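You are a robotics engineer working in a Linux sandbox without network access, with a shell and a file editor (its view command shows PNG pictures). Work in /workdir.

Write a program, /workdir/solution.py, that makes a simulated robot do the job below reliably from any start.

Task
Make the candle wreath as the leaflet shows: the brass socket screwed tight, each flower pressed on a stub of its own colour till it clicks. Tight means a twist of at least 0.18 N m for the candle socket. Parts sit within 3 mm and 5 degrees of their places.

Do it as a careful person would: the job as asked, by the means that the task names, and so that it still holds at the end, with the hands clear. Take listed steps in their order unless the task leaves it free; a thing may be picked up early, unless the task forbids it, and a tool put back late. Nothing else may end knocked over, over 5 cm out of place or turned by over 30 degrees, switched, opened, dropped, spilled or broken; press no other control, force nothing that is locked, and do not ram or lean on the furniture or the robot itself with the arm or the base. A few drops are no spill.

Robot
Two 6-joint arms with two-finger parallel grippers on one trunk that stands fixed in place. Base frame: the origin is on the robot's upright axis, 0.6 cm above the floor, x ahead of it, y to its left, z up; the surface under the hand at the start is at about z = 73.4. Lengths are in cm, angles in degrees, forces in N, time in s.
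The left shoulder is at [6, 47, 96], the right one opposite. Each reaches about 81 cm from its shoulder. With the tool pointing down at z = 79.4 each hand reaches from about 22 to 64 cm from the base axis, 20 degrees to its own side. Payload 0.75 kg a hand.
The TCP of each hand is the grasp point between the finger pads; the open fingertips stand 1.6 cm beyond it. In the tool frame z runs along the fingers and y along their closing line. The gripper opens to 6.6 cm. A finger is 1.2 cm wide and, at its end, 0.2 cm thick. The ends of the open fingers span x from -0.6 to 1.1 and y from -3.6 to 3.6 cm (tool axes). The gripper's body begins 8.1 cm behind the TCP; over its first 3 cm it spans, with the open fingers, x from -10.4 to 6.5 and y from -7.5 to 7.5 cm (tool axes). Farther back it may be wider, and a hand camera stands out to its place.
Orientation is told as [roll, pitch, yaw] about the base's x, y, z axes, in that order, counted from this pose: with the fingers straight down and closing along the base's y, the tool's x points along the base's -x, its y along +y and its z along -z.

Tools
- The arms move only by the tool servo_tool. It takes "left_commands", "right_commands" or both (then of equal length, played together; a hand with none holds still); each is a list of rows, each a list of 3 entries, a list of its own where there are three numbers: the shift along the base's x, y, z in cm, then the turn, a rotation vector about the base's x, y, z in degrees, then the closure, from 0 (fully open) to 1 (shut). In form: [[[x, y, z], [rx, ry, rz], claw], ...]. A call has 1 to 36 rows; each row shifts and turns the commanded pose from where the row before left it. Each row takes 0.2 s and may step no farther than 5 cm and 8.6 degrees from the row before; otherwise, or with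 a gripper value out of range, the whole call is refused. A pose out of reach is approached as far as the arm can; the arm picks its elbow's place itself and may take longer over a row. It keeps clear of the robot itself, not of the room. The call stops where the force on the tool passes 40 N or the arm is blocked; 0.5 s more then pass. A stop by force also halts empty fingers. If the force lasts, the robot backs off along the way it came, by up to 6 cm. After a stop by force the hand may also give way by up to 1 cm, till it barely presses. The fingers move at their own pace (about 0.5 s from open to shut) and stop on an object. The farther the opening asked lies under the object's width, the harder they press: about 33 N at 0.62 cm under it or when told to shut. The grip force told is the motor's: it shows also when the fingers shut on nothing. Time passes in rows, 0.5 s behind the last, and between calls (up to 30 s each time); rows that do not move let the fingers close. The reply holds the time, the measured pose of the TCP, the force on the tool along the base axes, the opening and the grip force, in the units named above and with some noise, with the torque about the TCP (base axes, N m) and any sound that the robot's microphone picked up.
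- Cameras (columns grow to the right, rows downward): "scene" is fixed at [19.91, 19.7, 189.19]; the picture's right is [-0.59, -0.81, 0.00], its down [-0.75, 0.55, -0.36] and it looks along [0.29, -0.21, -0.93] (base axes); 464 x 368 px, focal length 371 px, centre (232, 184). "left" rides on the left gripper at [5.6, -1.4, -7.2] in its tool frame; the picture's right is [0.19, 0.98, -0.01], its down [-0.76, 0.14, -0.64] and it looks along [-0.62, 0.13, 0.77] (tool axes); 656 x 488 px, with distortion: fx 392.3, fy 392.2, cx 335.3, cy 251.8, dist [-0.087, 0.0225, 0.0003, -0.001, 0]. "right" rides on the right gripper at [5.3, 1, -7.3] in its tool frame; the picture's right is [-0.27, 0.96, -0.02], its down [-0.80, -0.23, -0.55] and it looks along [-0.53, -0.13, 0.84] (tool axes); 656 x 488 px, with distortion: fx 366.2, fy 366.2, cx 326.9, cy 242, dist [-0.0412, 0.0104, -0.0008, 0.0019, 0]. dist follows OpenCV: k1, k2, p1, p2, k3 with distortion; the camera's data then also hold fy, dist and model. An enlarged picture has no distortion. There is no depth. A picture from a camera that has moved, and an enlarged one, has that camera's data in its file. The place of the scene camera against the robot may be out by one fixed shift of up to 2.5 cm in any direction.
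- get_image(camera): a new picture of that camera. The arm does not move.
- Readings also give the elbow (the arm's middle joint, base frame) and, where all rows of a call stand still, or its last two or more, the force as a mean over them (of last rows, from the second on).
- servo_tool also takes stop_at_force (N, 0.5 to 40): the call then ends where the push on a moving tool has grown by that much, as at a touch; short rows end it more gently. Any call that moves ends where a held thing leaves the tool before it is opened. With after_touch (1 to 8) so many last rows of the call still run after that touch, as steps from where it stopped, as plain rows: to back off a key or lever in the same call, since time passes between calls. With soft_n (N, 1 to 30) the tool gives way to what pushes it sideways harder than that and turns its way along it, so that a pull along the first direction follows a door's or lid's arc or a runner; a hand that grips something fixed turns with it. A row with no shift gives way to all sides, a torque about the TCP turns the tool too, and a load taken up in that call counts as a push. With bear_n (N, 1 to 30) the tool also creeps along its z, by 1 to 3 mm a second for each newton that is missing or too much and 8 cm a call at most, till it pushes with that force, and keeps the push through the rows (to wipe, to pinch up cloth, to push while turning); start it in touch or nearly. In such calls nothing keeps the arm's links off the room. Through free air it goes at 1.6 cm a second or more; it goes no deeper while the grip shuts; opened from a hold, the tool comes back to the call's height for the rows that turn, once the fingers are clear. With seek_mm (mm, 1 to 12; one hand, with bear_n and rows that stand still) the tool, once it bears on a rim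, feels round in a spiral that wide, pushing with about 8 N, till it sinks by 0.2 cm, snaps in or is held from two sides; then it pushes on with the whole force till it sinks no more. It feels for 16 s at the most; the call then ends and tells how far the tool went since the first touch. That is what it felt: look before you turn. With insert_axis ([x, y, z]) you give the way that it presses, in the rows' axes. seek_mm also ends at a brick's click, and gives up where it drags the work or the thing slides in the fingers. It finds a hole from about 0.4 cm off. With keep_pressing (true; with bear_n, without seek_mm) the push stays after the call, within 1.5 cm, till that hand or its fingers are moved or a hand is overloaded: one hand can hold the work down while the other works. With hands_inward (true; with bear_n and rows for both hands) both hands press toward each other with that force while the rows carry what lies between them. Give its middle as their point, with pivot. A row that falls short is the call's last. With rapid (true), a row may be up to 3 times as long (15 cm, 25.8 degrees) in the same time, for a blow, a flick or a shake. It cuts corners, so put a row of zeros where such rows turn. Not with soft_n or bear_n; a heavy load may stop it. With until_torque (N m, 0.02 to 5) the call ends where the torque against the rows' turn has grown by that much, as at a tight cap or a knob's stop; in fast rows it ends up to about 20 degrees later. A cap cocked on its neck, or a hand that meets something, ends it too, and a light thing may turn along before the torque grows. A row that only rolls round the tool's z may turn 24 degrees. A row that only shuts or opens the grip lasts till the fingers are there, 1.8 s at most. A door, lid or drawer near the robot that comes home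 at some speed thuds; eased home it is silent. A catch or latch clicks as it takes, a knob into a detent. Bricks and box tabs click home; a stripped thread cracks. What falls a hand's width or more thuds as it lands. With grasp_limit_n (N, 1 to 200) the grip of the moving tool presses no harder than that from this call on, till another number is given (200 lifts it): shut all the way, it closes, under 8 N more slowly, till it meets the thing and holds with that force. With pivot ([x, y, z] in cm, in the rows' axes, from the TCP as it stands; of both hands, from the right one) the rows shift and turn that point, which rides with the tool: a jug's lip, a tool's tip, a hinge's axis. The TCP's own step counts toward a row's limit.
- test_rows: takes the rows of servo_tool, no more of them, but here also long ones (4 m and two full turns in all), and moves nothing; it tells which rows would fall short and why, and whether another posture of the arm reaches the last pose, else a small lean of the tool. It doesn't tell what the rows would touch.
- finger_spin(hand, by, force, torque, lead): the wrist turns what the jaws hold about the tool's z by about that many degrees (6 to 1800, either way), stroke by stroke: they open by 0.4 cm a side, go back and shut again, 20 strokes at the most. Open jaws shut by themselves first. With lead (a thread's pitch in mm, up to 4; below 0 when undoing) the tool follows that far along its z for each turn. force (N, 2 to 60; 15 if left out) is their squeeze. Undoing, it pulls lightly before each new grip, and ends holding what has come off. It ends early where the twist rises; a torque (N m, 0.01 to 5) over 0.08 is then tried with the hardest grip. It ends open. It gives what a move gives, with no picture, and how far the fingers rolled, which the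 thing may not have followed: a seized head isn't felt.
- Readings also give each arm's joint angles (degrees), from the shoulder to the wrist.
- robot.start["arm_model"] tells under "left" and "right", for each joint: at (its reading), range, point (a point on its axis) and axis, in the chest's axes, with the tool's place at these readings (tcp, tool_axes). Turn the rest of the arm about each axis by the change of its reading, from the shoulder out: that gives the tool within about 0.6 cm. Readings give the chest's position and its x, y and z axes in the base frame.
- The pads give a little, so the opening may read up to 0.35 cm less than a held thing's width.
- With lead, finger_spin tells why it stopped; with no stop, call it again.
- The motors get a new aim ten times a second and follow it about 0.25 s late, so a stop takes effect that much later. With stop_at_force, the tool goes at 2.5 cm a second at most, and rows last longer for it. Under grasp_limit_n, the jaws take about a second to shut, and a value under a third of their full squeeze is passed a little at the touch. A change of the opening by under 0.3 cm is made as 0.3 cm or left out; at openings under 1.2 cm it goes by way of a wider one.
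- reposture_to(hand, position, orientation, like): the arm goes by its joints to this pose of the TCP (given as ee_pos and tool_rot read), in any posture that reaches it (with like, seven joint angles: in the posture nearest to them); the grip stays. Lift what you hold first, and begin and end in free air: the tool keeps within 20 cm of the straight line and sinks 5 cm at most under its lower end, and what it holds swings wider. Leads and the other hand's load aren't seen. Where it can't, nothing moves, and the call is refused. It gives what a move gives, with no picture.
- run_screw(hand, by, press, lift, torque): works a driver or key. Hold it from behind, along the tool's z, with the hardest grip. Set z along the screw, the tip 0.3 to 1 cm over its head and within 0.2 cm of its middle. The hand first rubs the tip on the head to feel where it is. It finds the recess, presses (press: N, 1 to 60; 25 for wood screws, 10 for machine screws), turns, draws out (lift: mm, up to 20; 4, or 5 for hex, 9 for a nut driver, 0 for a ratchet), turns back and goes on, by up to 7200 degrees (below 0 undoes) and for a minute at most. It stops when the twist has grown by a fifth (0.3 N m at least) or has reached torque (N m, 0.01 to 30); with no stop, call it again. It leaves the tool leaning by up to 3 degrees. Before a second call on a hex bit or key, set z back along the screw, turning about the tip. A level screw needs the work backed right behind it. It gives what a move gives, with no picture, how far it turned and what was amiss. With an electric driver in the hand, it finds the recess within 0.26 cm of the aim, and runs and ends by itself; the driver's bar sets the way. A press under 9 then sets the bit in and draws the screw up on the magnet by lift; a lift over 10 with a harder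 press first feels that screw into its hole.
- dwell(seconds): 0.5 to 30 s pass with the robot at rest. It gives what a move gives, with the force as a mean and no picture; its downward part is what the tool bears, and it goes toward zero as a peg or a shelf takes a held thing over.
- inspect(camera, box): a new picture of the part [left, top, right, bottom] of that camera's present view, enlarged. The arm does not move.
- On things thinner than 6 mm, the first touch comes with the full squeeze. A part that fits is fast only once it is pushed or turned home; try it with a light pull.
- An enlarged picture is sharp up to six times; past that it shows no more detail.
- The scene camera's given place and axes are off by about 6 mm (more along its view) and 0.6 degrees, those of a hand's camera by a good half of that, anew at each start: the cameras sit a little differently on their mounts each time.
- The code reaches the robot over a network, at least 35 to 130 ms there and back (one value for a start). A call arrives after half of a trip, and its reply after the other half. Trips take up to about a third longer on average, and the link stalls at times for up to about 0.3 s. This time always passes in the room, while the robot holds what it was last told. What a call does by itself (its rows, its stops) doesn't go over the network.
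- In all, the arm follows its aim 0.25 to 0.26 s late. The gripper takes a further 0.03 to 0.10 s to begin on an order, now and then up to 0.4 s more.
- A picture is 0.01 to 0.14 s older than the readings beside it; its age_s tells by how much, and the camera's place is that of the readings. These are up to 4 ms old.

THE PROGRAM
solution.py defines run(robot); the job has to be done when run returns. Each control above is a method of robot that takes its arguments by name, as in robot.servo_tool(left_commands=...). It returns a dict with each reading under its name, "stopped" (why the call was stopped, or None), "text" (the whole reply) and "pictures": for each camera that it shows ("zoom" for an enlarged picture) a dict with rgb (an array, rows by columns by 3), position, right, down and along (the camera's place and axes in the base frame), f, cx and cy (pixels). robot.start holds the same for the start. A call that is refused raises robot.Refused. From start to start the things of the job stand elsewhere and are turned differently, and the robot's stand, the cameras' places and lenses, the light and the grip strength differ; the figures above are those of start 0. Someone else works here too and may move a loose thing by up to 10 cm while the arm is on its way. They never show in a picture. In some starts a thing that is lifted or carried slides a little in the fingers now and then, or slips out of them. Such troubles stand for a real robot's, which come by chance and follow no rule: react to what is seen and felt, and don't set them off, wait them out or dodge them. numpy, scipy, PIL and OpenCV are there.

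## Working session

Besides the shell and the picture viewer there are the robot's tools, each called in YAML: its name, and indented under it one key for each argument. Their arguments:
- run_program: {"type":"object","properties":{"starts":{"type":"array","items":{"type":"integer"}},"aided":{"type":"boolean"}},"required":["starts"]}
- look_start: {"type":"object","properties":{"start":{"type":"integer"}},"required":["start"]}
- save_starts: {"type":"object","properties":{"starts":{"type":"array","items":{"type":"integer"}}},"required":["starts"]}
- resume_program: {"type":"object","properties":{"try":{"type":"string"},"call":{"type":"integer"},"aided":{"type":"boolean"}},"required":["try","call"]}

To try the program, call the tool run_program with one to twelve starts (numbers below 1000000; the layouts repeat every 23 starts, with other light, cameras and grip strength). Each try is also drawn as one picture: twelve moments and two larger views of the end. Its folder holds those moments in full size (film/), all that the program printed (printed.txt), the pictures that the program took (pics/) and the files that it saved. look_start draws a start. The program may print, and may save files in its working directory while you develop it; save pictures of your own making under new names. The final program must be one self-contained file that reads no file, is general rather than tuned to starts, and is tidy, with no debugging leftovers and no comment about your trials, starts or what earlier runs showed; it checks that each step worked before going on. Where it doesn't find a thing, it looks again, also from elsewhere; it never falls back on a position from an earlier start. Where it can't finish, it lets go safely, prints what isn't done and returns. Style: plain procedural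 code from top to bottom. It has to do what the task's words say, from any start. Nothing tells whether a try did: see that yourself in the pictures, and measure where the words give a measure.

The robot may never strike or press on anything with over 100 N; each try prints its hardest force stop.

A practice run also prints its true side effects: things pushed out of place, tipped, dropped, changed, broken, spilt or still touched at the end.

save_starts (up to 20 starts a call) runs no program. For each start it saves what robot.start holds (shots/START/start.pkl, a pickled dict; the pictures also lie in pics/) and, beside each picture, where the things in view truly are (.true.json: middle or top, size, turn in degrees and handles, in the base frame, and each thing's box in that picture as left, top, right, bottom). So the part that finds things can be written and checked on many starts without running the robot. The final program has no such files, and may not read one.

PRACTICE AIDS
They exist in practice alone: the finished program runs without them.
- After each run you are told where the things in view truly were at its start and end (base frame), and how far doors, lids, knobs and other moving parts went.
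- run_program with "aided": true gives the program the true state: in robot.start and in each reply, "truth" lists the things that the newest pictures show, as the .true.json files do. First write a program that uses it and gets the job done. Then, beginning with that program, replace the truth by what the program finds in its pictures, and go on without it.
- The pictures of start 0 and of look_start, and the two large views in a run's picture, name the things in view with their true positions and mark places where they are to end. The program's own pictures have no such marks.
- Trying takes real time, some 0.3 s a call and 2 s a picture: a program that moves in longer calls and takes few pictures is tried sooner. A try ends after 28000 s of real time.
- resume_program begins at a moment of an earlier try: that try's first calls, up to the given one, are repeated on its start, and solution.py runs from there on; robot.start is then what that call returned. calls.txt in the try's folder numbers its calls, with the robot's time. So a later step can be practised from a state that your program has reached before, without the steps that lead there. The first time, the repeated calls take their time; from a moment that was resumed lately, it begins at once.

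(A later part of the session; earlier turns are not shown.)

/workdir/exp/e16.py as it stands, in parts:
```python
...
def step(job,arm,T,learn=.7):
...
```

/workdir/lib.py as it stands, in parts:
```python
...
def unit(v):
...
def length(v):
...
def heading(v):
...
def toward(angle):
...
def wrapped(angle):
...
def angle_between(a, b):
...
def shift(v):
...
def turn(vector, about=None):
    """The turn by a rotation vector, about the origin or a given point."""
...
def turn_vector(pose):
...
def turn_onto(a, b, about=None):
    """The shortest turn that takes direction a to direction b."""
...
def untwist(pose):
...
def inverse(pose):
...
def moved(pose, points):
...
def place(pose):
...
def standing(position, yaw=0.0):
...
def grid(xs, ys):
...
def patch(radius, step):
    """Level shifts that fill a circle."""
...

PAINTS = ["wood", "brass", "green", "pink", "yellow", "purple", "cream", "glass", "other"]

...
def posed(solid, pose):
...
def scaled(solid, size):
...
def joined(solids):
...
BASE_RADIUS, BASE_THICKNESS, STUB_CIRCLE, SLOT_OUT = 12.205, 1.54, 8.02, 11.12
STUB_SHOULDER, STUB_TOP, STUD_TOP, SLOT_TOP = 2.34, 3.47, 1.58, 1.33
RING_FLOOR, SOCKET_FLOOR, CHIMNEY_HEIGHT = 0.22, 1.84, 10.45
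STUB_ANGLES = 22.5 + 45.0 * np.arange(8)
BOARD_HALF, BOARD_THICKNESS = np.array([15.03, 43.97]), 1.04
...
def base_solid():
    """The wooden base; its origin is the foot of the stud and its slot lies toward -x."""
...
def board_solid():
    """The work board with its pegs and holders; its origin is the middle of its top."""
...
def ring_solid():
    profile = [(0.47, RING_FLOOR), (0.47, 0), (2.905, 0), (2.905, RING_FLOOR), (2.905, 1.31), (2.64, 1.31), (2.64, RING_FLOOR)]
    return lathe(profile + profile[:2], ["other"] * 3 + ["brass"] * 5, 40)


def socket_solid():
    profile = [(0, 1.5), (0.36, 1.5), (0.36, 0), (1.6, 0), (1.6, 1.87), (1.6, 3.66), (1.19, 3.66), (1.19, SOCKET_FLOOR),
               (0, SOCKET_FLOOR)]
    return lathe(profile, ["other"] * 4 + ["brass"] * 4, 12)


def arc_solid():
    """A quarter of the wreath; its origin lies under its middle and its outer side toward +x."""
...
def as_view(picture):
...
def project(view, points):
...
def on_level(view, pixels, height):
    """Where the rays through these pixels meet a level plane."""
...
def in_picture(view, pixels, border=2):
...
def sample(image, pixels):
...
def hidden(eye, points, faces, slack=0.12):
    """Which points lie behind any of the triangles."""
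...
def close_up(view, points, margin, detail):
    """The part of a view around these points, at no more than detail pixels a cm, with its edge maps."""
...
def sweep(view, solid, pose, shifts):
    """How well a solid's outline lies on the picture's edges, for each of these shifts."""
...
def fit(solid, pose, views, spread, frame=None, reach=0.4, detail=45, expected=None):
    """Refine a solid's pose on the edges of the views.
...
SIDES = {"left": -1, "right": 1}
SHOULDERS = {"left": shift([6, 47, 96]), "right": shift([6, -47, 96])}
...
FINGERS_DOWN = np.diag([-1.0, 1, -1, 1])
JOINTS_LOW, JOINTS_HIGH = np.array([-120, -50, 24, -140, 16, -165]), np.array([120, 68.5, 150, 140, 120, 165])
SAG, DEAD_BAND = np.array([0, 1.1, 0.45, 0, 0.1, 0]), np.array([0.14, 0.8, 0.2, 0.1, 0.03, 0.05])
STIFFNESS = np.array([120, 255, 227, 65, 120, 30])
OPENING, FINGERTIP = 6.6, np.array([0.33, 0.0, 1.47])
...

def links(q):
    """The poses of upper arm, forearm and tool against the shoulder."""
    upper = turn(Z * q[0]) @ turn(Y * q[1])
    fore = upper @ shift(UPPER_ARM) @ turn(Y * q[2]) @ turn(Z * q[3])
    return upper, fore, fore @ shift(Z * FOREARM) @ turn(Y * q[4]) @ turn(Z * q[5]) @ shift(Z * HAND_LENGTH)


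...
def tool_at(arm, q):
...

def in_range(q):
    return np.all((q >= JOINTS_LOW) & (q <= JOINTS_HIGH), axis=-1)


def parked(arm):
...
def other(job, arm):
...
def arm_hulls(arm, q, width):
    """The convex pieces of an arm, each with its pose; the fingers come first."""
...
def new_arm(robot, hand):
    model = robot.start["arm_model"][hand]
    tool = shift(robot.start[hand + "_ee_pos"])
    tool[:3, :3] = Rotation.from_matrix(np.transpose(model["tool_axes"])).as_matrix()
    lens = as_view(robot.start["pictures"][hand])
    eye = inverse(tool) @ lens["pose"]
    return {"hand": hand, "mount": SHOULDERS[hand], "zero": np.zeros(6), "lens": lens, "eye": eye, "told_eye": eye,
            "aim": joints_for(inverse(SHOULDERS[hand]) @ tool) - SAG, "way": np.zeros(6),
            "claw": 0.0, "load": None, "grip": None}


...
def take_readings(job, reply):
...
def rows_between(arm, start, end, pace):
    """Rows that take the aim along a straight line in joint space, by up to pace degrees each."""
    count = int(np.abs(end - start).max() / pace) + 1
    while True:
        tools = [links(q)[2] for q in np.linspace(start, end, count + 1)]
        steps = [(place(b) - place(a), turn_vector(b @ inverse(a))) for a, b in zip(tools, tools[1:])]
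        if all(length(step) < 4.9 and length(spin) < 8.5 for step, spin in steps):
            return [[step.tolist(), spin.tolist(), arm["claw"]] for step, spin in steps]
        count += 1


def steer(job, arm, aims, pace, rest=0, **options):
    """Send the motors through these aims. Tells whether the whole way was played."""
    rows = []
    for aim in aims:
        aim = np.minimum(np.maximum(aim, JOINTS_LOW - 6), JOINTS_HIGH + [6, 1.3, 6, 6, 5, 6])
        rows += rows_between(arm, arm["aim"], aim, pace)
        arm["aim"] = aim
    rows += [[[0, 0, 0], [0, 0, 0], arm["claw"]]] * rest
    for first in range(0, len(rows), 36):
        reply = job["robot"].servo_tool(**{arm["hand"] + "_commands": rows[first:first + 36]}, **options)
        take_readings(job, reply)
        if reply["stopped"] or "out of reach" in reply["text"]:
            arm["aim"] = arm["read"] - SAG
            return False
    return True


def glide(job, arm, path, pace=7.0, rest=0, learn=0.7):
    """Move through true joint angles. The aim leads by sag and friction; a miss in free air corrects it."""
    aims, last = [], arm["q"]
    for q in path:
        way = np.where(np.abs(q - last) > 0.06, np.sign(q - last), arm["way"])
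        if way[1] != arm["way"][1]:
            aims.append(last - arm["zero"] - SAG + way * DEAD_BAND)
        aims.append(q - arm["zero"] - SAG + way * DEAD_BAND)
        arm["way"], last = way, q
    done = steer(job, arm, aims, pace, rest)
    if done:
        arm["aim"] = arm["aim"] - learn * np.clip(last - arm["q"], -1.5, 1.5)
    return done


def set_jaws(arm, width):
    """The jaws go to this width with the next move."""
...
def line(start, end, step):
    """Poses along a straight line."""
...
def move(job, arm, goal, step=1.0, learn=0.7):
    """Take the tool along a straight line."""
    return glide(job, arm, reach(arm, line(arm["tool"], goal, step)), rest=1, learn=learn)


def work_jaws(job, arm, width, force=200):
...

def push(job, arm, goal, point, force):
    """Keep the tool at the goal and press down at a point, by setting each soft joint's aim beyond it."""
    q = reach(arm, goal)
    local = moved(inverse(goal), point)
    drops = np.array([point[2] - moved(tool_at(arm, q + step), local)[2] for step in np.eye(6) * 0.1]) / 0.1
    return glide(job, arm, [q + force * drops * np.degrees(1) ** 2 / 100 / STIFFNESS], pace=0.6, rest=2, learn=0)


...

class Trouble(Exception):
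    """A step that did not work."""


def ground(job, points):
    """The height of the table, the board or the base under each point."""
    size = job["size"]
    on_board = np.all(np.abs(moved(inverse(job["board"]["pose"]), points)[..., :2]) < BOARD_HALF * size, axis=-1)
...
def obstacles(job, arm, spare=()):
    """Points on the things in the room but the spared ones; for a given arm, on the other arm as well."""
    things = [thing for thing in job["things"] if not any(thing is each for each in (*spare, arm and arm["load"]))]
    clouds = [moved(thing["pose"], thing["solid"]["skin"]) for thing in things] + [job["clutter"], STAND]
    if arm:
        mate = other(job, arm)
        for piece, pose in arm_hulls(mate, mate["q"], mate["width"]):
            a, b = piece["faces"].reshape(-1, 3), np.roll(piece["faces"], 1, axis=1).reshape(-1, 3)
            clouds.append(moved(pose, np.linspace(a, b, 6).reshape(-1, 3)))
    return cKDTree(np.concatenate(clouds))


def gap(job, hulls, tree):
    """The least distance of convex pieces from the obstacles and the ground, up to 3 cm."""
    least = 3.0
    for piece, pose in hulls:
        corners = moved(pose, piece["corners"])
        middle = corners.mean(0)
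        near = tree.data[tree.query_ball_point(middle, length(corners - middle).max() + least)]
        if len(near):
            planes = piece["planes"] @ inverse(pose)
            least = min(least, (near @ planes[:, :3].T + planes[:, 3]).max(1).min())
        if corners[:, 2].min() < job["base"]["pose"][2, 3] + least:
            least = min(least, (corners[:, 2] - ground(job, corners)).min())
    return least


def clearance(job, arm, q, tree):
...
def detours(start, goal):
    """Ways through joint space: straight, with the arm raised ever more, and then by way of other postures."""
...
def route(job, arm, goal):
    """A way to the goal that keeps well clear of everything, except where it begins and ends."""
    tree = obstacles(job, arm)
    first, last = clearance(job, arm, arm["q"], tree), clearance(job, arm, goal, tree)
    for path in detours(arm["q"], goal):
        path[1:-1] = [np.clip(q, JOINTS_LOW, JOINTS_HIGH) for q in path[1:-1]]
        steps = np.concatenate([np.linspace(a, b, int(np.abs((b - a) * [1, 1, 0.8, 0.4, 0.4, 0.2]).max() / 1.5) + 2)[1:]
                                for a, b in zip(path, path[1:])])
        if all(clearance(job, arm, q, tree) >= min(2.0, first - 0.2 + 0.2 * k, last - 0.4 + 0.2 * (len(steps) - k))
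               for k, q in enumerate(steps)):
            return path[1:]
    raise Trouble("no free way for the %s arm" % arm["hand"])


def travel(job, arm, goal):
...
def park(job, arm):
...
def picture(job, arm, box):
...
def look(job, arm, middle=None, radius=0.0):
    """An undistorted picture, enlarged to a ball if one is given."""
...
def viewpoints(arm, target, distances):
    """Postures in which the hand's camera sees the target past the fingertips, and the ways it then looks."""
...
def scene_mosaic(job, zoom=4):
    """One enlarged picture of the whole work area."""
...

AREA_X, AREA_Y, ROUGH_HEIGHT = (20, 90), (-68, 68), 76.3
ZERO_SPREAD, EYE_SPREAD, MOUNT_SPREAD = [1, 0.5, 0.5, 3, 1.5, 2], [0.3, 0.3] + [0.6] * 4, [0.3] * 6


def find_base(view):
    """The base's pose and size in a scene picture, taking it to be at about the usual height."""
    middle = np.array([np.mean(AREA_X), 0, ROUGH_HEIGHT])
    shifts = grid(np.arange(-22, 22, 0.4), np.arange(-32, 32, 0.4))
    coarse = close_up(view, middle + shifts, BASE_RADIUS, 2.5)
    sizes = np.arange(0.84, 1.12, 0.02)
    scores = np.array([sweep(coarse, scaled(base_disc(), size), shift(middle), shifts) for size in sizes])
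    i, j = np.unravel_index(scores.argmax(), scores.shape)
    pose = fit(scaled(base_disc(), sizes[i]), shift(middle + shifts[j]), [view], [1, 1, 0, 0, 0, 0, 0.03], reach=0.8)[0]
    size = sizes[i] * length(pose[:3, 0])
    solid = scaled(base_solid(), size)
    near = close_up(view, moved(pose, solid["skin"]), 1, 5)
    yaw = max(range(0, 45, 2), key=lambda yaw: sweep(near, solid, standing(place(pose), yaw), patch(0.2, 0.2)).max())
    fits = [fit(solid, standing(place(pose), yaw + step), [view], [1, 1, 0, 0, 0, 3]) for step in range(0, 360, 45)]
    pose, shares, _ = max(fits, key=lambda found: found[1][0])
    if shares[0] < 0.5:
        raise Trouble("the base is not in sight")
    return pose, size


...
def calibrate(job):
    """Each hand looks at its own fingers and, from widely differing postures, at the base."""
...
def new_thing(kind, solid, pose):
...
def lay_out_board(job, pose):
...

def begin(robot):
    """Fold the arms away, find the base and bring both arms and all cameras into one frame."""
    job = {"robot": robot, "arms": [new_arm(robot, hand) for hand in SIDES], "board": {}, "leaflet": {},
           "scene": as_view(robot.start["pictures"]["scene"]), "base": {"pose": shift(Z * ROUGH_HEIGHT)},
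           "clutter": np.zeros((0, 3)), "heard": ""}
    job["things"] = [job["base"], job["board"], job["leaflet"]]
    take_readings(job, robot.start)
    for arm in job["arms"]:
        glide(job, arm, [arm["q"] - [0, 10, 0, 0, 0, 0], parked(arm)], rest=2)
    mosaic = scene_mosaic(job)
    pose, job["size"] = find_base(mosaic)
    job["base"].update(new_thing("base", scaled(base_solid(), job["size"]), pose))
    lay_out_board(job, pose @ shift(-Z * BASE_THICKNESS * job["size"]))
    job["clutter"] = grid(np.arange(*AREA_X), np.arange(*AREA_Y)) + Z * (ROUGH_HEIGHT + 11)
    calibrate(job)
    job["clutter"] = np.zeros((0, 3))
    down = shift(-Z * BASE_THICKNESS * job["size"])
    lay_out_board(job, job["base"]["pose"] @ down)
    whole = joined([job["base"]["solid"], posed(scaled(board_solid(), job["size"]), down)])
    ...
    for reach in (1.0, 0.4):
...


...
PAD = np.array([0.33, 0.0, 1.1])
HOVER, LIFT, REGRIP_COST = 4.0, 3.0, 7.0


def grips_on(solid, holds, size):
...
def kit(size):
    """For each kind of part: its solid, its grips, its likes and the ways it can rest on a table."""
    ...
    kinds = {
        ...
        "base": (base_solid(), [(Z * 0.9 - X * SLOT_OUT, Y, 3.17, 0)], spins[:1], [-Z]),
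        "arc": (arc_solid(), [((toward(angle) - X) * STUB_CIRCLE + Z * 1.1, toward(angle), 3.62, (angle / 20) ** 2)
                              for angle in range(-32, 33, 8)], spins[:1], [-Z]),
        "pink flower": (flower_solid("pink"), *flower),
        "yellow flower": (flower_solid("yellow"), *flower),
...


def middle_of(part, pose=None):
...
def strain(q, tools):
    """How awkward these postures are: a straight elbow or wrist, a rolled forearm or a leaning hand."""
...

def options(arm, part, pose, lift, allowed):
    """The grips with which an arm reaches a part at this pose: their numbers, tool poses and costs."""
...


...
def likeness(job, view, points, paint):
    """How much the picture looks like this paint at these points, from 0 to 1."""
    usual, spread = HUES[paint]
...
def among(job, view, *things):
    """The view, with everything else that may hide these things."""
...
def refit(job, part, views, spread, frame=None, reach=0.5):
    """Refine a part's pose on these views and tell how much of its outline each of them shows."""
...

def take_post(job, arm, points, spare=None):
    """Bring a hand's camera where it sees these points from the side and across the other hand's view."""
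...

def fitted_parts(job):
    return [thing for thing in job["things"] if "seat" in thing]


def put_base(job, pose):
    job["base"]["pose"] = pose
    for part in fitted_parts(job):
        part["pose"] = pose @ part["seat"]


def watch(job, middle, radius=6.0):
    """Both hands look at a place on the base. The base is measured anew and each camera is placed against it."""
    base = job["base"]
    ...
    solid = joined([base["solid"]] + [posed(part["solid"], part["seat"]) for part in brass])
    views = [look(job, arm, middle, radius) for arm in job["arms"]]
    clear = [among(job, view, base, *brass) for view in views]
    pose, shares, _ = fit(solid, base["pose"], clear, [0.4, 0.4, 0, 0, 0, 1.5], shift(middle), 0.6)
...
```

View /workdir/tmp/a.png

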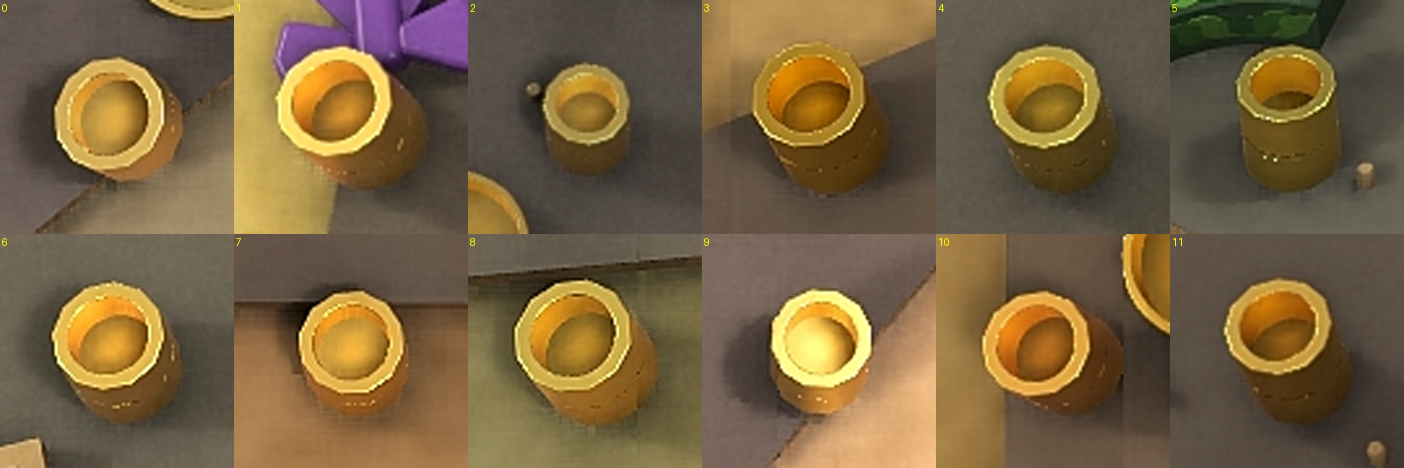

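```bash
cd /workdir && cp -r src src_v1 && python3 - <<'E'
def sub(p,a,b,n=1):
    s=open(p).read(); assert a in s,(p,a); open(p,'w').write(s.replace(a,b) if n==0 else s.replace(a,b,n))
sub('src/20_solids.py','"wood", "brass", ','"wood", "brass", "foot", ')
sub('src/25_models.py','["other"] * 3 + ["brass"] * 5','["foot"] * 3 + ["brass"] * 5')
sub('src/25_models.py','["other"] * 4 + ["brass"] * 4','["foot"] * 4 + ["brass"] * 4')
p='src/40_arms.py'
sub(p,'''

def links(q):''','''

class Trouble(Exception):
    """A step that did not work."""


def links(q):''')
sub(p,'"claw": 0.0, "load": None, "grip": None}','"claw": 0.0, "load": None, "grip": None, "booked": []}')
sub(p,'count = int(np.abs(end - start).max() / pace) + 1','count = int(np.abs(end - start)[:5].max() / pace) + 1')
sub(p,'''        if reply["stopped"] or "out of reach" in reply["text"]:
            arm["aim"] = arm["read"] - SAG
            return False
''','''        stopped = reply["stopped"] or "out of reach" in reply["text"]
        if stopped:
            arm["aim"] = arm["read"] - SAG
        if arm["load"] and arm["width"] < 0.35:
            lost, arm["load"] = arm["load"], None
            raise Trouble("the %s has slipped out of the fingers" % lost["kind"])
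        if stopped:
            return False
''')
sub(p,'def glide(job, arm, path, pace=7.0, rest=0, learn=0.7):','def glide(job, arm, path, pace=7.0, rest=0, learn=0.7, **options):')
sub(p,'done = steer(job, arm, aims, pace, rest)','done = steer(job, arm, aims, pace, rest, **options)')
sub(p,'''    return glide(job, arm, reach(arm, line(arm["tool"], goal, step)), rest=1, learn=learn)
''','''    path = reach(arm, line(arm["tool"], goal, step))
    if not in_range(path[-1], 5):
        raise Trouble("the %s arm does not reach its goal" % arm["hand"])
    return glide(job, arm, path, rest=1, learn=learn)


def raised(arm, q, height=5.0):
    """The posture with the tool about this much higher, by the shoulder alone."""
    return q - np.eye(6)[1] * np.degrees(height / length((place(tool_at(arm, q)) - place(arm["mount"]))[:2]))
''')
sub(p,'''def in_range(q):
    return np.all((q >= JOINTS_LOW) & (q <= JOINTS_HIGH), axis=-1)''','''def in_range(q, slack=0):
    return np.all((q >= JOINTS_LOW - slack) & (q <= JOINTS_HIGH + slack), axis=-1)''')
sub(p,'def push(job, arm, goal, point, force):','def push(job, arm, goal, point, force, **options):')
sub(p,'''    return glide(job, arm, [q + force * drops * np.degrees(1) ** 2 / 100 / STIFFNESS], pace=0.6, rest=2, learn=0)''','''    return glide(job, arm, [q + force * drops * np.degrees(1) ** 2 / 100 / STIFFNESS], 0.6, 2, 0, **options)''')
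p='src/45_room.py'
sub(p,'''class Trouble(Exception):
    """A step that did not work."""


''','')
sub(p,'''        for piece, pose in arm_hulls(mate, mate["q"], mate["width"]):
''','''        for piece, pose in (each for q in (mate["q"], *mate["booked"]) for each in arm_hulls(mate, q, mate["width"])):
''')
s=open(p).read(); a=s.index('    for path in detours('); b=s.index('    raise Trouble("no free way')
s=s[:a]+'''    for margin, growth in ((2.0, 0.2), (1.0, 0.05), (0.2, 0.0)):
        for path in detours(arm["q"], goal):
            path[1:-1] = [np.clip(q, JOINTS_LOW, JOINTS_HIGH) for q in path[1:-1]]
            steps = np.concatenate([np.linspace(a, b, int(np.abs((b - a) * [1, 1, 0.8, 0.4, 0.4, 0.2]).max() / 1.5) + 2)[1:]
                                    for a, b in zip(path, path[1:])])
            if all(clearance(job, arm, q, tree) >= min(margin, first - 0.2 + growth * k, last - 0.4 + growth * (len(steps) - k))
                   for k, q in enumerate(steps)):
                return path[1:]
'''+s[b:]
open(p,'w').write(s)

p='src/50_calibration.py'; s=open(p).read(); a=s.index('def begin(robot):')
s=s[:a]+'''def new_job(robot):
    job = {"robot": robot, "arms": [new_arm(robot, hand) for hand in SIDES], "board": {}, "leaflet": {},
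           "scene": as_view(robot.start["pictures"]["scene"]), "base": {"pose": shift(Z * ROUGH_HEIGHT)}, "heard": ""}
    job["things"] = [job["base"], job["board"], job["leaflet"]]
    take_readings(job, robot.start)
    return job


def begin(job):
    """Fold the arms away, find the base and bring both arms and all cameras into one frame."""
    for arm in job["arms"]:
        glide(job, arm, [raised(arm, arm["q"], 9), parked(arm)], rest=2)
    rough = look(job, None, ROUGH_MIDDLE, 28)
    pose, job["size"] = find_base(rough, np.arange(0.84, 1.12, 0.02), ROUGH_MIDDLE)
    job["base"].update(new_thing("base", scaled(base_solid(), job["size"]), pose))
    lay_out_board(job, pose @ shift(-Z * BASE_THICKNESS * job["size"]))
    job["clutter"] = grid(np.arange(*AREA_X), np.arange(*AREA_Y)) + Z * (ROUGH_HEIGHT + 11)
    calibrate(job)
    job["kit"] = kit(job["size"])
    job["base"].update(job["kit"]["base"], pose=job["base"]["pose"], lift=0)
    down = shift(-Z * BASE_THICKNESS * job["size"])
    lay_out_board(job, job["base"]["pose"] @ down)
    mosaic = scene_mosaic(job)
    whole = joined([job["base"]["solid"], posed(scaled(board_solid(), job["size"]), down)])
    seen = standing(on_level(mosaic, project(mosaic, place(pose)), job["base"]["pose"][2, 3]), heading(pose[:3, 0]))
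    for reach in (1.0, 0.4):
        seen = fit(whole, seen, [mosaic], [2, 2, 2, 0.5, 0.5, 0.5], reach=reach, expected=job["base"]["pose"])[0]
    mosaic["pose"] = job["scene"]["pose"] = job["base"]["pose"] @ inverse(seen) @ mosaic["pose"]
    return mosaic


'''
s=s.replace('''AREA_X, AREA_Y, ROUGH_HEIGHT = (20, 90), (-68, 68), 76.3
''','''AREA_X, AREA_Y, ROUGH_HEIGHT = (20, 90), (-68, 68), 76.3
ROUGH_MIDDLE = np.array([np.mean(AREA_X), np.mean(AREA_Y), ROUGH_HEIGHT])
''')
s=s.replace('''def find_base(view):
    """The base's pose and size in a scene picture, taking it to be at about the usual height."""
    middle = np.array([np.mean(AREA_X), 0, ROUGH_HEIGHT])
''','''def find_base(view, sizes, middle):
    """The base's pose and size in a scene picture, sought around a point at its height."""
''').replace('''    sizes = np.arange(0.84, 1.12, 0.02)
''','')
s=s.replace('rough = look(job, None, ROUGH_MIDDLE, 28)\n    pose, job["size"] = find_base(rough, ','pose, job["size"] = find_base(scene_mosaic(job, 3), ')
open(p,'w').write(s)

p='src/60_grips.py'; s=open(p).read()
s=s.replace('''        "arc": (arc_solid(), [((toward(angle) - X) * STUB_CIRCLE + Z * 1.1, toward(angle), 3.62, (angle / 20) ** 2)
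                              for angle in range(-32, 33, 8)], spins[:1], [-Z]),
''','''        "arc": (arc_solid(), [((toward(angle) - X) * STUB_CIRCLE + Z * 1.1, toward(angle + skew), 3.62 + abs(skew) / 24,
                               (angle / 20) ** 2 + abs(skew) / 2) for skew in range(-30, 31, 15)
                              for angle in range(-32, 33, 16 if skew else 8)], spins[:1], [-Z]),
''')
a=s.index('def options(')
s=s[:a]+'''def options(arm, part, pose, lift, extra):
    """The grips with which an arm reaches a part at this pose: their numbers, tool poses and costs."""
    tools = (pose @ part["likes"])[:, None] @ part["grips"]
    extra = np.broadcast_to(extra, len(part["grips"]))
    like, grip = np.nonzero((tools[..., 2, 2] < -0.3) & (np.abs(tools[..., 2, 1]) < 0.4) & np.isfinite(extra))
    tools = tools[like, grip]
    cost = np.max([strain(reach(arm, each), each) for each in (tools, shift(Z * lift) @ tools)], axis=0) + extra[grip]
    good = np.isfinite(cost) & in_range(reach(arm, tools @ shift(-Z * HOVER)))
    return grip[good], tools[good], cost[good]


def room_for(job, arm, tool, width, lift, around, itself):
    """The widest opening with which the hand can come to this grip, leave it and lift it, or None."""
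    way_in = reach(arm, np.array([tool @ shift(-Z * back) for back in (0, HOVER / 2, HOVER)]))
    way_in = [*way_in, raised(arm, way_in[-1], 2.5), raised(arm, way_in[-1])]
    way_up = reach(arm, np.array([shift(Z * up) @ tool for up in (lift / 2, lift)]))
    checks = [(q, around) for q in (*way_in, *way_up)] + [(q, itself) for q in way_in]
    if any(gap(job, arm_hulls(arm, q, 0)[4:], tree) < 0.9 for q, tree in checks):
        return None
    for opening in np.minimum(width + np.array([2.0, 1.3, 0.7]), OPENING):
        if all(gap(job, arm_hulls(arm, q, opening)[:4], tree) > 0.12 for q, tree in checks):
            return opening
    return None


def cheapest_chain(job, part, stops, goals, extra, spare=()):
    """The cheapest carries that take a part to one of the goals, by way of any of the stops.

    Each stop and goal is a pose with the height from which it is entered and a cost. extra is what each
    grip costs on top at a goal. The spared things do not count as obstacles.
    """
    stations, count = [(part["pose"], part.get("lift", LIFT), 0)] + stops + goals, len(part["grips"])
    found = [(k * count, s, *options(arm, part, pose, lift, extra if s > len(stops) else 0))
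             for k, arm in enumerate(job["arms"]) for s, (pose, lift, _) in enumerate(stations)]
    key = np.concatenate([first + grip for first, _, grip, _, _ in found])
    at = np.concatenate([np.full(len(grip), s) for _, s, grip, _, _ in found])
    tools = np.concatenate([each[3] for each in found])
    cost = np.concatenate([each[4] + stations[each[1]][2] for each in found]) + (part["poor"][key % count] + REGRIP_COST) / 2
    around, openings = obstacles(job, None, [part, *spare]), {}
    for _ in range(1500):
        left = np.where(np.arange(len(stations)) > len(stops), 0.0, np.inf)
        for _ in range(4):
            held = np.full(2 * count, np.inf)
            np.minimum.at(held, key, cost + left[at])
            np.minimum.at(left, at, cost + held[key])
        if not np.isfinite(left[0]):
            break
        chain = []
        while not chain or at[chain[-1]] <= len(stops):
            chain.append(np.where(at == (at[chain[-1]] if chain else 0), cost + held[key], np.inf).argmin())
            chain.append(np.where(key == key[chain[-1]], cost + left[at], np.inf).argmin())
        fresh = set(chain) - set(openings)
        for i in fresh:
            (pose, lift, _), width = stations[at[i]], part["widths"][key[i] % count]
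            openings[i] = room_for(job, job["arms"][key[i] // count], tools[i], width, lift, around,
                                   cKDTree(moved(pose, part["solid"]["skin"])))
            cost[i] += np.inf if openings[i] is None else (min(width + 2, OPENING) - openings[i]) ** 2
        if not fresh:
            return left[0], [{"arm": job["arms"][key[i] // count], "width": part["widths"][key[i] % count],
                              "grip": inverse(part["pose"]) @ tools[i], "wide": openings[i], "loose": openings[j],
                              "goal": tools[j] @ inverse(tools[i]) @ part["pose"]} for i, j in zip(chain[::2], chain[1::2])]
    return np.inf, []


def free_spots(job, part, wishes):
    """Free places on the table in front of the board, near those wished for and out of the base's way."""
    spots = grid(np.arange(26, 50), np.arange(-40, 41))
    spots[:, 2] = ground(job, spots).min()
    margin = -moved(inverse(job["board"]["pose"]), spots)[:, 0] - BOARD_HALF[0] * job["size"]
    berth = length((spots - place(job["berth"]))[:, :2]) - BASE_RADIUS * job["size"]
    room = np.min([obstacles(job, None, [part]).query(spots + Z)[0], margin + 2, berth], axis=0) - part["radius"]
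    chosen = []
    for wish in wishes:
        cost = length(spots[:, :2] - wish) / 3 - np.minimum(room, 6)
        best = np.where(room > 2.5, cost, np.inf).argmin()
        chosen += [spots[best]] * int(room[best] > 2.5)
        room[length(spots - spots[best]) < 5] = 0
    return chosen


def resting_poses(model, step=15):
    """The ways a part can rest at the origin; each with whether it then lies on its usual face."""
    return [(turn(Z * yaw) @ rest, face == 0) for face, rest in enumerate(model["rests"])
            for yaw in range(0, 360 if abs(rest[2, 2]) < 0.99 else 360 // len(model["likes"]), step)]


def table_stops(job, part, wishes):
    return [(shift(spot) @ pose, LIFT, 0 if usual else 1.5) for spot in free_spots(job, part, wishes)
            for pose, usual in resting_poses(part)]


def plan(job, part, goals, extra=0.0, spare=()):
    """The cost and the carries that bring a part to one of the goals, putting it down in between if need be."""
    cost, carries = cheapest_chain(job, part, [], goals, extra, spare)
    if cost < 2 * REGRIP_COST + 2:
        return cost, carries
    return cheapest_chain(job, part, table_stops(job, part, BETWEEN_HANDS), goals, extra, spare)


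'''
s=s.replace('''HOVER, LIFT, REGRIP_COST = 4.0, 3.0, 7.0
''','''HOVER, LIFT, REGRIP_COST = 4.0, 3.0, 7.0
BETWEEN_HANDS, ASIDE = [[31, 0], [31, 0], [31, 0], [33, 18], [33, -18]], [[33, 28], [33, -28]]
''')
open(p,'w').write(s)
E
cat > src/62_finding.py <<'E'
# ---------------------------------------------------------------- finding the loose parts
# A hue is red against green, green against blue and lightness, on a log scale and measured from the board's grey.

HUES = {"brass": ([0.15, 0.78, 0.1], [0.19, 0.4, 1.1]), "foot": ([0.15, 0.78, 0.1], [0.19, 0.4, 1.1]),
        "green": ([-0.42, 0.4, -0.4], [0.17, 0.3, 0.8]), "pink": ([0.36, -0.25, 0.3], [0.15, 0.15, 0.6]),
        "yellow": ([0.05, 0.8, 0.25], [0.11, 0.33, 0.55]), "purple": ([0.3, -0.7, -0.1], [0.15, 0.27, 0.7]),
        "cream": ([0.03, 0.14, 0.4], [0.1, 0.15, 0.5]), "glass": ([-0.09, 0.06, 0.05], [0.08, 0.19, 0.45])}


def hue_at(view, points):
    rgb = sample(view["rgb"], project(view, points))
    return np.log(rgb + np.float32(8)) @ np.float32([[1, 0, 1 / 3], [-1, 1, 1 / 3], [0, -1, 1 / 3]]) - view.get("grey", 0)


def balanced(job, view):
    """The view with the hue that the board has in it."""
    points = moved(job["board"]["pose"], grid(np.arange(-12, 13), np.arange(-38, 39)))
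    points = points[in_picture(view, project(view, points)) & (ground(job, points) < points[:, 2] + 0.5)]
    points = points[~hidden(place(view["pose"]), points, view["screens"])]
    return dict(view, grey=np.median(hue_at(view, points), axis=0) if len(points) > 60 else job["mosaic"]["grey"])


def likeness(view, points, paint):
    """How much the picture looks like this paint at these points, from 0 to 1."""
    usual, spread = np.float32(HUES[paint])
    return np.exp(-0.5 * ((hue_at(view, points) - usual) ** 2 @ spread ** -2))


def match(view, solid, pose, shifts):
    """How well a solid's outline and paint agree with a picture, for each of these shifts."""
    eye = moved(inverse(pose), place(view["pose"]))
    names = np.array(PAINTS)[solid["paint"]]
    i = np.flatnonzero(((unit(eye - solid["skin"]) * solid["normal"]).sum(1) > 0.2) & (names != "other"))
    i = i[::len(i) // 50 + 1]
    i = i[~hidden(eye, solid["skin"][i], solid["faces"])]
    points = moved(pose, solid["skin"][i])[:, None] + shifts
    colour = sum(likeness(view, points[names[i] == name], name).sum(0) for name in set(names[i])) / max(len(i), 1)
    return sweep(view, solid, pose, shifts) * np.minimum(colour / 0.6, 1)


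def rub_out(view, things):
    """Take what these things cover out of a close-up."""
    covered = np.zeros(view["rgb"].shape[:2], np.uint8)
    for thing in things:
        pixels = project(view, moved(thing["pose"], thing["solid"]["faces"]))
        for corners in pixels[np.abs(pixels).max((1, 2)) < 1e4]:
            cv2.fillConvexPoly(covered, corners.round().astype(np.int32), 1)
    near = cv2.dilate(covered, np.ones((3, 3), np.uint8))
    return dict(view, rgb=view["rgb"] * (1 - covered)[..., None], ways=view["ways"] * (1 - near)[..., None])


def candidates(view, spots, model, count):
    """The likeliest resting poses for one kind of part, each with whether it lies on its usual face."""
    paint = max(HUES, key=lambda name: np.sum(model["solid"]["paint"] == PAINTS.index(name)))
    spots = spots[likeness(view, patch(1.4, 0.7)[:, None] + spots + Z * 1.5, paint).mean(0) > 0.12]
    tiles, found = spots[:, :2] // 9, []
    for tile in np.unique(tiles, axis=0):
        here = spots[np.all(tiles == tile, axis=1)]
        for pose, usual in resting_poses(model, 10 if model["radius"] > 5 else 15):
            scores = match(view, model["solid"], shift(here.mean(0)) @ pose, here - here.mean(0))
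            for _ in range(3):
                found.append((scores.max(), shift(here[scores.argmax()]) @ pose, usual))
                scores[length(here - here[scores.argmax()]) < 2.5] = 0
    chosen = []
    for score, pose, usual in sorted(found, key=lambda each: -each[0]):
        alike = [each for each, _ in chosen if length(middle_of(model, pose) - middle_of(model, each)) < 3]
        if score > 0.1 and len(chosen) < count and all(abs(each[2, 2] - pose[2, 2]) > 0.1 for each in alike):
            chosen.append((pose, usual))
    return chosen


def overlap(one, two):
    def within(a, b):
        planes = b["hull"]["planes"] @ inverse(b["pose"]) @ a["pose"]
        return np.mean((a["solid"]["skin"] @ planes[:, :3].T + planes[:, 3]).max(1) < 0)
    return within(one, two) + within(two, one) > 0.25


def loose_parts(job):
    return [thing for thing in job["things"][3:] if "seat" not in thing]


def fitted_parts(job):
    return [thing for thing in job["things"] if "seat" in thing]


def missing(job, kind):
    return (4 if kind == "arc" or "flower" in kind else 1) - sum(thing["kind"] == kind for thing in job["things"])


def find_parts(job, view):
    """Add the missing parts that a view shows to the things in the room."""
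    spots = grid(np.arange(*AREA_X, 0.35), np.arange(*AREA_Y, 0.35))
    spots[:, 2] = ground(job, spots)
    spots = spots[in_picture(view, project(view, spots))]
    coarse, fine = (rub_out(close_up(view, spots, 6, detail), job["things"][1:]) for detail in (6, 10))
    busy = cv2.GaussianBlur(length(coarse["ways"]), (0, 0), 0.8 * coarse["per_cm"])
    spots = spots[sample(busy, project(coarse, spots + Z * 1.5)) > 0.2]
    rated = []
    for model in (model for kind, model in job["kit"].items() if missing(job, kind)):
        tilt = 8 if model["kind"] == "arc" else 0.5
        for pose, usual in candidates(coarse, spots, model, 3 * missing(job, model["kind"]) + 6):
            pose = fit(model["solid"], pose, [view], [0.5, 0.5, tilt / 20, tilt, tilt, 6], shift(middle_of(model, pose)), 0.5)[0]
            score = match(fine, model["solid"], pose, np.zeros((1, 3)))[0]
            if score > (0.5 if model["kind"] in ("ring", "socket", "candle", "chimney") else 0.36):
                rated.append(dict(model, pose=pose, score=score + 0.08 * usual))
    for part in sorted(rated, key=lambda each: -each["score"]):
        if missing(job, part["kind"]) and not any(overlap(part, each) for each in loose_parts(job)):
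            job["things"].append(part)


def find_clutter(job, view):
    """Points on a mound over whatever else covers the table."""
    spots = grid(np.arange(*AREA_X), np.arange(AREA_Y[0] - 12, AREA_Y[1] + 12)).reshape(AREA_X[1] - AREA_X[0], -1, 3)
    spots[..., 2] = ground(job, spots)
    view = rub_out(close_up(view, spots.reshape(-1, 3), 1, 2), job["things"])
    hue = hue_at(view, spots)
    table = (spots[..., 2] == spots[..., 2].min()) & (hue[..., 2] > -2)
    strange = table & (length((hue - np.median(hue[table], axis=0)) * [1, 0.6, 0]) > 0.12)
    depth = ndimage.distance_transform_edt(ndimage.binary_fill_holes(ndimage.binary_opening(strange, iterations=2)))
    return (spots + Z * np.minimum(depth, 6)[..., None])[depth > 0]


def look_around(job):
    """Seek the parts that the scene camera does not show with the hands' cameras."""
    for target in grid([38, 62], [-48, -24, 0, 24, 48]) + Z * job["board"]["pose"][2, 3]:
        if not any(missing(job, kind) for kind in job["kit"]):
            return
        arm = min(job["arms"], key=lambda each: length(place(each["mount"]) - target))
        park(job, other(job, arm))
        postures, ways = viewpoints(arm, target, (36,))
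        tree = obstacles(job, arm)
        order = np.argsort(ways[:, 2] + length(postures[:, 3::2]) / 400)
        for q in [q for q in postures[order[:30]] if clearance(job, arm, q, tree) >= 3][:1]:
            travel(job, arm, q)
            find_parts(job, balanced(job, look(job, arm)))


def survey(job, mosaic):
    """Find the base, the loose parts and what else is in the way."""
    base = job["base"]
    job["mosaic"] = balanced(job, mosaic)
    job["things"] = job["things"][:3] + fitted_parts(job)
    if refit(job, base, [mosaic], [0.5, 0.5, 0, 0, 0, 3], reach=0.8)[0] < 0.65:
        base["pose"] = find_base(among(job, mosaic, base), [job["size"]], place(base["pose"]))[0]
    put_base(job, base["pose"])
    find_parts(job, job["mosaic"])
    job["clutter"] = find_clutter(job, job["mosaic"])
    look_around(job)


E
python3 - <<'E'
p='/workdir/src/65_watching.py'; s=open(p).read()
s=s.replace('''def fitted_parts(job):
    return [thing for thing in job["things"] if "seat" in thing]


''','')
s=s.replace('''def take_post(''','''def guess(job, part, views, about, turns, shifts):
    """Turn and shift a part in all these ways and keep the one that the views show best; small ones are likelier."""
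    skin = moved(part["pose"], part["solid"]["skin"])
    near = [close_up(among(job, view, part), skin, 3, 9) for view in views]
    poses = [turn(each, about) @ part["pose"] for each in turns]
    scores = np.array([np.mean([sweep(view, part["solid"], pose, shifts) for view in near], axis=0) for pose in poses])
    scores -= length(np.array(turns))[:, None] / 250 + length(shifts) / 15
    i, j = np.unravel_index(scores.argmax(), scores.shape)
    if length(turns[i]) > 0 or length(shifts[j]) > 0.45:
        part["pose"] = shift(shifts[j]) @ poses[i]


def take_post(''')
open(p,'w').write(s)
E
cat > src/70_handling.py <<'E'
# ---------------------------------------------------------------- picking up and putting down

SQUEEZE = {"chimney": 14}


def measure_load(job, arm, views):
    """Measure how the load sits in the fingers. A flower is squashed along their closing line."""
    part, pad = arm["load"], arm["tool"] @ shift(PAD)
    if "flower" in part["kind"]:
        across = arm["grip"][1, :3]
        squash = np.eye(4)
        squash[:3, :3] -= np.outer(across, across) * np.clip((3.86 - arm["width"] / job["size"]) / 4.46, 0, 0.3)
        part["solid"] = posed(job["kit"][part["kind"]]["solid"], squash)
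    axes = [pad[:3, 1]] + [Z] * (part["kind"] == "arc")
    guess(job, part, views, place(pad), [axis * angle for axis in axes for angle in range(-32, 33, 8)],
          patch(1.2, 0.15)[:, [0, 2, 1]] @ pad[:3, :3].T)
    for reach in (0.6, 0.2):
        shares = refit(job, part, views, [0.3, 0.1, 0.3, 3, 6, 3], pad, reach)
    if shares.max() < 0.35:
        raise Trouble("the %s is not seen in the fingers" % part["kind"])
    arm["grip"] = inverse(arm["tool"]) @ part["pose"]


def look_at_load(job, arm):
    measure_load(job, arm, [look(job, arm, middle_of(arm["load"]), arm["load"]["radius"] + 1.2)])


def measure_resting(job, part, views, about):
    """Measure where a part lies. On the base or across the board's edge its height and tilt are open."""
    levels = ground(job, middle_of(part) + patch(part["radius"], 1))
    uneven = part is not job["base"] and (np.ptp(levels) > 0 or levels.max() > job["board"]["pose"][2, 3] + 0.5)
    guess(job, part, views, about, [Z * angle for angle in (-8, 0, 8)], patch(1.5, 0.15))
    spread = [0.5, 0.5, 0.4, 4, 4, 4] if uneven else [0.5, 0.5, 0.08, 0.3, 0.3, 4]
    if refit(job, part, views, spread, shift(about), 0.6)[-1] < 0.36:
        raise Trouble("the %s is not where it was" % part["kind"])


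def grasp(job, part, carry):
    """Look at a part from above and from nearby, and shut the fingers on it."""
    arm, grip = carry["arm"], carry["grip"]
    park(job, other(job, arm))
    set_jaws(arm, carry["wide"])
    travel(job, arm, raised(arm, reach(arm, part["pose"] @ grip @ shift(-Z * HOVER))))
    views = []
    for back in (HOVER, 1.5):
        pad = moved(part["pose"] @ grip, PAD)
        views.append(look(job, arm, (pad + middle_of(part)) / 2, part["radius"] + 2))
        measure_resting(job, part, views, pad)
        move(job, arm, part["pose"] @ grip @ shift(-Z * back))
    for back in (0.6, 0):
        move(job, arm, part["pose"] @ grip @ shift(-Z * back))
    if length(moved(arm["tool"], PAD) - moved(part["pose"] @ grip, PAD)) > 0.7:
        raise Trouble("the fingers do not get round the %s" % part["kind"])
    work_jaws(job, arm, 0, SQUEEZE.get(part["kind"], 200))
    if not 0.55 * carry["width"] < arm["width"] < carry["width"] + 0.6:
        raise Trouble("the fingers have missed the %s" % part["kind"])
    arm["load"], arm["grip"] = part, inverse(arm["tool"]) @ part["pose"]
    arm["grip"][1, 3] -= moved(arm["grip"] @ grip, PAD)[1]


def pick_up(job, part, carry):
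    arm = carry["arm"]
    grasp(job, part, carry)
    part.pop("seat", None)
    move(job, arm, shift(Z * part.pop("lift", LIFT)) @ arm["tool"])
    look_at_load(job, arm)


def open_hand(job, arm, opening):
    """Stop pressing and open the fingers."""
    part, arm["load"] = arm["load"], None
    if part:
        part["solid"] = job["kit"][part["kind"]]["solid"]
    glide(job, arm, [arm["q"]], learn=0)
    work_jaws(job, arm, opening)


def withdraw(job, arm):
    path = [q for q in reach(arm, line(arm["tool"], arm["tool"] @ shift(-Z * HOVER), 0.7)) if in_range(q, 5)] or [arm["q"]]
    glide(job, arm, path + [raised(arm, path[-1])], 1.5, 1)


def tool_for(arm, pose, height=0.0):
    """The tool pose that holds the load at a height over this pose."""
    return shift(Z * height) @ pose @ inverse(arm["grip"])


def height_over(part, pose):
    return part["pose"][2, 3] - pose[2, 3]


def lower(job, arm, pose, top, bottom, step):
    """Lower the load over a pose from one height to another, or till it bears on something."""
    free = arm["force"][2]
    for height in np.arange(top - step, bottom - 0.9, -step):
        move(job, arm, tool_for(arm, pose, height), learn=0)
        left = height_over(arm["load"], pose)
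        if left < bottom or left - height > 0.8 or (left - height > 0.2 and arm["force"][2] - free > 3.5):
            return


def bring_over(job, arm, pose, height):
    q = reach(arm, tool_for(arm, pose, height))
    if not in_range(q, 3):
        raise Trouble("the %s sits too far askew in the fingers" % arm["load"]["kind"])
    travel(job, arm, q)


def put_down(job, arm, pose, opening):
    bring_over(job, arm, pose, LIFT)
    look_at_load(job, arm)
    for height in (1.2, 0.6, 0.25):
        move(job, arm, tool_for(arm, pose, height))
    lower(job, arm, pose, 0.25, 0.05, 0.25)
    open_hand(job, arm, opening)
    withdraw(job, arm)


def unload(job, arm):
    """Put the load down on a free spot, tilted as it is now unless a small turn stands it on a face."""
    part = arm["load"]
    down = part["pose"][:3, :3] @ -max((rest @ like for rest in part["rests"] for like in part["likes"]),
                                      key=lambda rest: rest[2, :3] @ part["pose"][2, :3])[2, :3]
    tree = obstacles(job, arm)
    for pose in (turn_onto(down, -Z) @ part["pose"], turn_onto(arm["tool"][:3, 2], -Z) @ part["pose"]):
        pose = shift(-middle_of(part, pose) * [1, 1, 0] - Z * moved(pose, part["solid"]["skin"])[:, 2].min()) @ pose
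        poses = np.array([standing(spot, yaw) @ pose for spot in free_spots(job, part, BETWEEN_HANDS) for yaw in range(0, 360, 15)])
        tools = poses @ inverse(arm["grip"])
        cost = strain(reach(arm, tools), tools)
        for i in np.argsort(cost)[:np.isfinite(cost).sum()]:
            if gap(job, arm_hulls(arm, reach(arm, tools[i]), OPENING), tree) > -0.1:
                return put_down(job, arm, poses[i], OPENING)
    raise Trouble("there is no place to put the %s down" % part["kind"])


def clear_hands(job):
    """Let go safely and fold both arms away."""
    for arm in sorted(job["arms"], key=lambda each: each["claw"]):
        part, arm["booked"] = arm["load"], []
        if part and part is not job["base"] and "seat" not in part:
            unload(job, arm)
        elif part or clearance(job, arm, arm["q"], obstacles(job, None)) < 2:
            open_hand(job, arm, min(arm["width"] + 1.5, OPENING))
            withdraw(job, arm)
        park(job, arm)
        set_jaws(arm, OPENING)


def fetch(job, parts, goals, extra=0.0, depth=0):
    """Pick up one of these parts with a grip that takes it to a goal, moving others out of the way if need be."""
    for _ in range(8):
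        (_, carries), part = min(((plan(job, part, goals, extra), part) for part in parts), key=lambda each: each[0][0])
        if not carries:
            make_room(job, part, goals, extra, depth)
            continue
        parts = [part]
        pick_up(job, part, carries[0])
        if len(carries) == 1:
            return carries[0]
        put_down(job, carries[0]["arm"], carries[0]["goal"], carries[0]["loose"])
    raise Trouble("the %s cannot be brought into a fit grip" % part["kind"])


def set_aside(job, part, depth=0):
    carry = fetch(job, [part], table_stops(job, part, ASIDE), 0.0, depth)
    put_down(job, carry["arm"], carry["goal"], carry["loose"])


def make_room(job, part, goals, extra, depth):
    """Set aside the neighbour that keeps the hand from a part."""
    others = sorted((each for each in loose_parts(job) if each is not part),
                    key=lambda each: length(middle_of(each) - middle_of(part)) - each["radius"])
    carries = plan(job, part, goals, extra, others)[1]
    if not carries or not others or depth > 1:
        raise Trouble("no hand gets at the %s" % part["kind"])
    arm, tool = carries[0]["arm"], part["pose"] @ carries[0]["grip"]
    hulls = [each for back in (0, HOVER) for each in arm_hulls(arm, reach(arm, tool @ shift(-Z * back)), OPENING)]
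    set_aside(job, min(others, key=lambda each: gap(job, hulls, cKDTree(moved(each["pose"], each["solid"]["skin"])), False)),
              depth + 1)


E
cat > src/80_fitting.py <<'E'
# ---------------------------------------------------------------- fitting parts on the base
# A step names a kind of part, its seat on the base, the height over that seat at which the two first meet
# ("entry"), the height from which the part comes ("lift") and where the base stands for it ("berth").


def misfit(job, part, seat):
    """How far a part is off its seat sideways and upward, and by what angle."""
    off = inverse(job["base"]["pose"] @ seat) @ part["pose"] @ part["likes"]
    off = off[np.trace(off, axis1=1, axis2=2).argmax()]
    angle = angle_between(off[:3, 2], Z) if len(part["likes"]) > 2 else length(turn_vector(off))
    return length(off[:2, 3]), off[2, 3], angle


def entered(job, part, step):
    aside, height, angle = misfit(job, part, step["seat"])
    return aside < 0.3 and height < step["entry"] - 0.3 and angle < 10


def watch_step(job, step, height=0.0):
    """Both hands' views of a step's seat and of its part at a height over it."""
    model = job["kit"][step["kind"]]
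    middle = middle_of(model, job["base"]["pose"] @ step["seat"])
    return watch(job, middle + Z * (height / 2 - 1), max(6, model["radius"] + 1 + height / 2))


def enter(job, arm, step, seat):
    """Bring the load into its seat; draw back and aim anew where it catches."""
    part, entry = arm["load"], step["entry"]
    for attempt in range(8):
        if attempt or step["lift"] > entry + 3:
            move(job, arm, tool_for(arm, job["base"]["pose"] @ seat, entry + 1.3))
            measure_load(job, arm, watch_step(job, step, entry))
        pose = job["base"]["pose"] @ seat
        if gap(job, arm_hulls(arm, reach(arm, tool_for(arm, pose)), arm["width"]), obstacles(job, None, [part])) < -0.3:
            raise Trouble("the %s sits too deep in the fingers" % part["kind"])
        for height in (1.3, 0.8, 0.5, 0.3, 0.2, 0.15, 0.15)[attempt > 0:]:
            move(job, arm, tool_for(arm, pose, entry + height))
            if height < 0.4 and length((place(part["pose"]) - place(pose))[:2]) < 0.07:
                break
        lower(job, arm, pose, entry + 0.15, entry - 0.45, 0.3)
        measure_load(job, arm, watch_step(job, step, entry))
        if entered(job, part, step):
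            return
        move(job, arm, shift(Z * 1.8) @ arm["tool"], learn=0)
    move(job, arm, tool_for(arm, job["base"]["pose"] @ seat, step["lift"]))
    raise Trouble("the %s does not go in" % part["kind"])


def press_home(job, arm, step, seat):
    """Press the load down ever harder: a flower till it clicks, anything else till it is seen to be home."""
    part, pose = arm["load"], job["base"]["pose"] @ seat
    lower(job, arm, pose, height_over(part, pose), 0, 0.4)
    for force in range(4, 30, 4):
        if "snap" in job["heard"] or height_over(part, pose) < -0.6:
            return
        push(job, arm, tool_for(arm, pose, height_over(part, pose)), moved(arm["tool"], PAD), force)
        if "flower" not in part["kind"]:
            measure_load(job, arm, watch_step(job, step))
            if misfit(job, part, step["seat"])[1] < 0.12:
                return


def turn_socket(job, arm, angle, **options):
    """Turn the socket clockwise while pressing it down, which keeps the base from turning along."""
    pose = arm["load"]["pose"]
    goal = turn(-Z * angle, place(pose)) @ turn_onto(pose[:3, 2], Z, place(pose)) @ arm["tool"]
    return push(job, arm, goal, place(pose), 6, **options)


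def holds_tight(job, arm):
    """Turn on in small steps and tell whether the twist passes the tight mark by a good margin."""
    twists = []
    while len(twists) < 12 and arm["q"][5] < JOINTS_HIGH[5] - 4 and sum(each > TIGHT + 0.12 for each in twists) < 3:
        turn_socket(job, arm, 4)
        twists.append(arm["twist"])
    return sum(each > TIGHT + 0.06 for each in twists) >= 3


def screw_down(job, arm, step):
    """Turn the socket stroke by stroke till it is down on the ring and tight."""
    part = arm["load"]
    park(job, other(job, arm))
    for _ in range(14):
        free = turn_socket(job, arm, 0)
        while free and arm["q"][5] < 100:
            free = turn_socket(job, arm, min(90, 115 - arm["q"][5]), until_torque=0.15)
        tight = (not free or arm["twist"] > TIGHT) and holds_tight(job, arm)
        open_hand(job, arm, 4.6)
        refit(job, part, watch(job, place(part["pose"]), 9, [arm]), [0.2, 0.2, 0.3, 1, 1, 3], reach=0.6)
        if tight and misfit(job, part, step["seat"])[1] < 0.15:
            step["tight"] = True
            return
        centre = place(job["base"]["pose"]) * [1, 1, 0] + Z * (part["pose"][2, 3] + 2.3 * job["size"] + PAD[2])
        q = reach(arm, shift(centre) @ FINGERS_DOWN)
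        q[5] = -150
        for _ in range(2):
            glide(job, arm, [q], rest=1)
        work_jaws(job, arm, 0)
        arm["load"], arm["grip"] = part, inverse(arm["tool"]) @ standing(centre * [1, 1, 0] + Z * part["pose"][2, 3])


def check(job, step):
    """Look whether a step's part sits right with the hands off it, and tell what is amiss."""
    part = step["part"]
    views = watch_step(job, step)
    if refit(job, part, views, [0.3] * 3 + [3] * 3).max() < 0.38:
        del step["part"], part["seat"]
        return "is not on its seat"
    part["seat"] = inverse(job["base"]["pose"]) @ part["pose"]
    aside, height, angle = misfit(job, part, step["seat"])
    if np.hypot(aside, height) > 0.28 or angle > 4.5:
        return "sits askew"
    if "flower" in step["kind"] and "snap" not in job["heard"]:
        return "has not clicked"
    if step["kind"] == "socket" and "tight" not in step:
        return "is not tight"
    return None


def seat_costs(job, kind):
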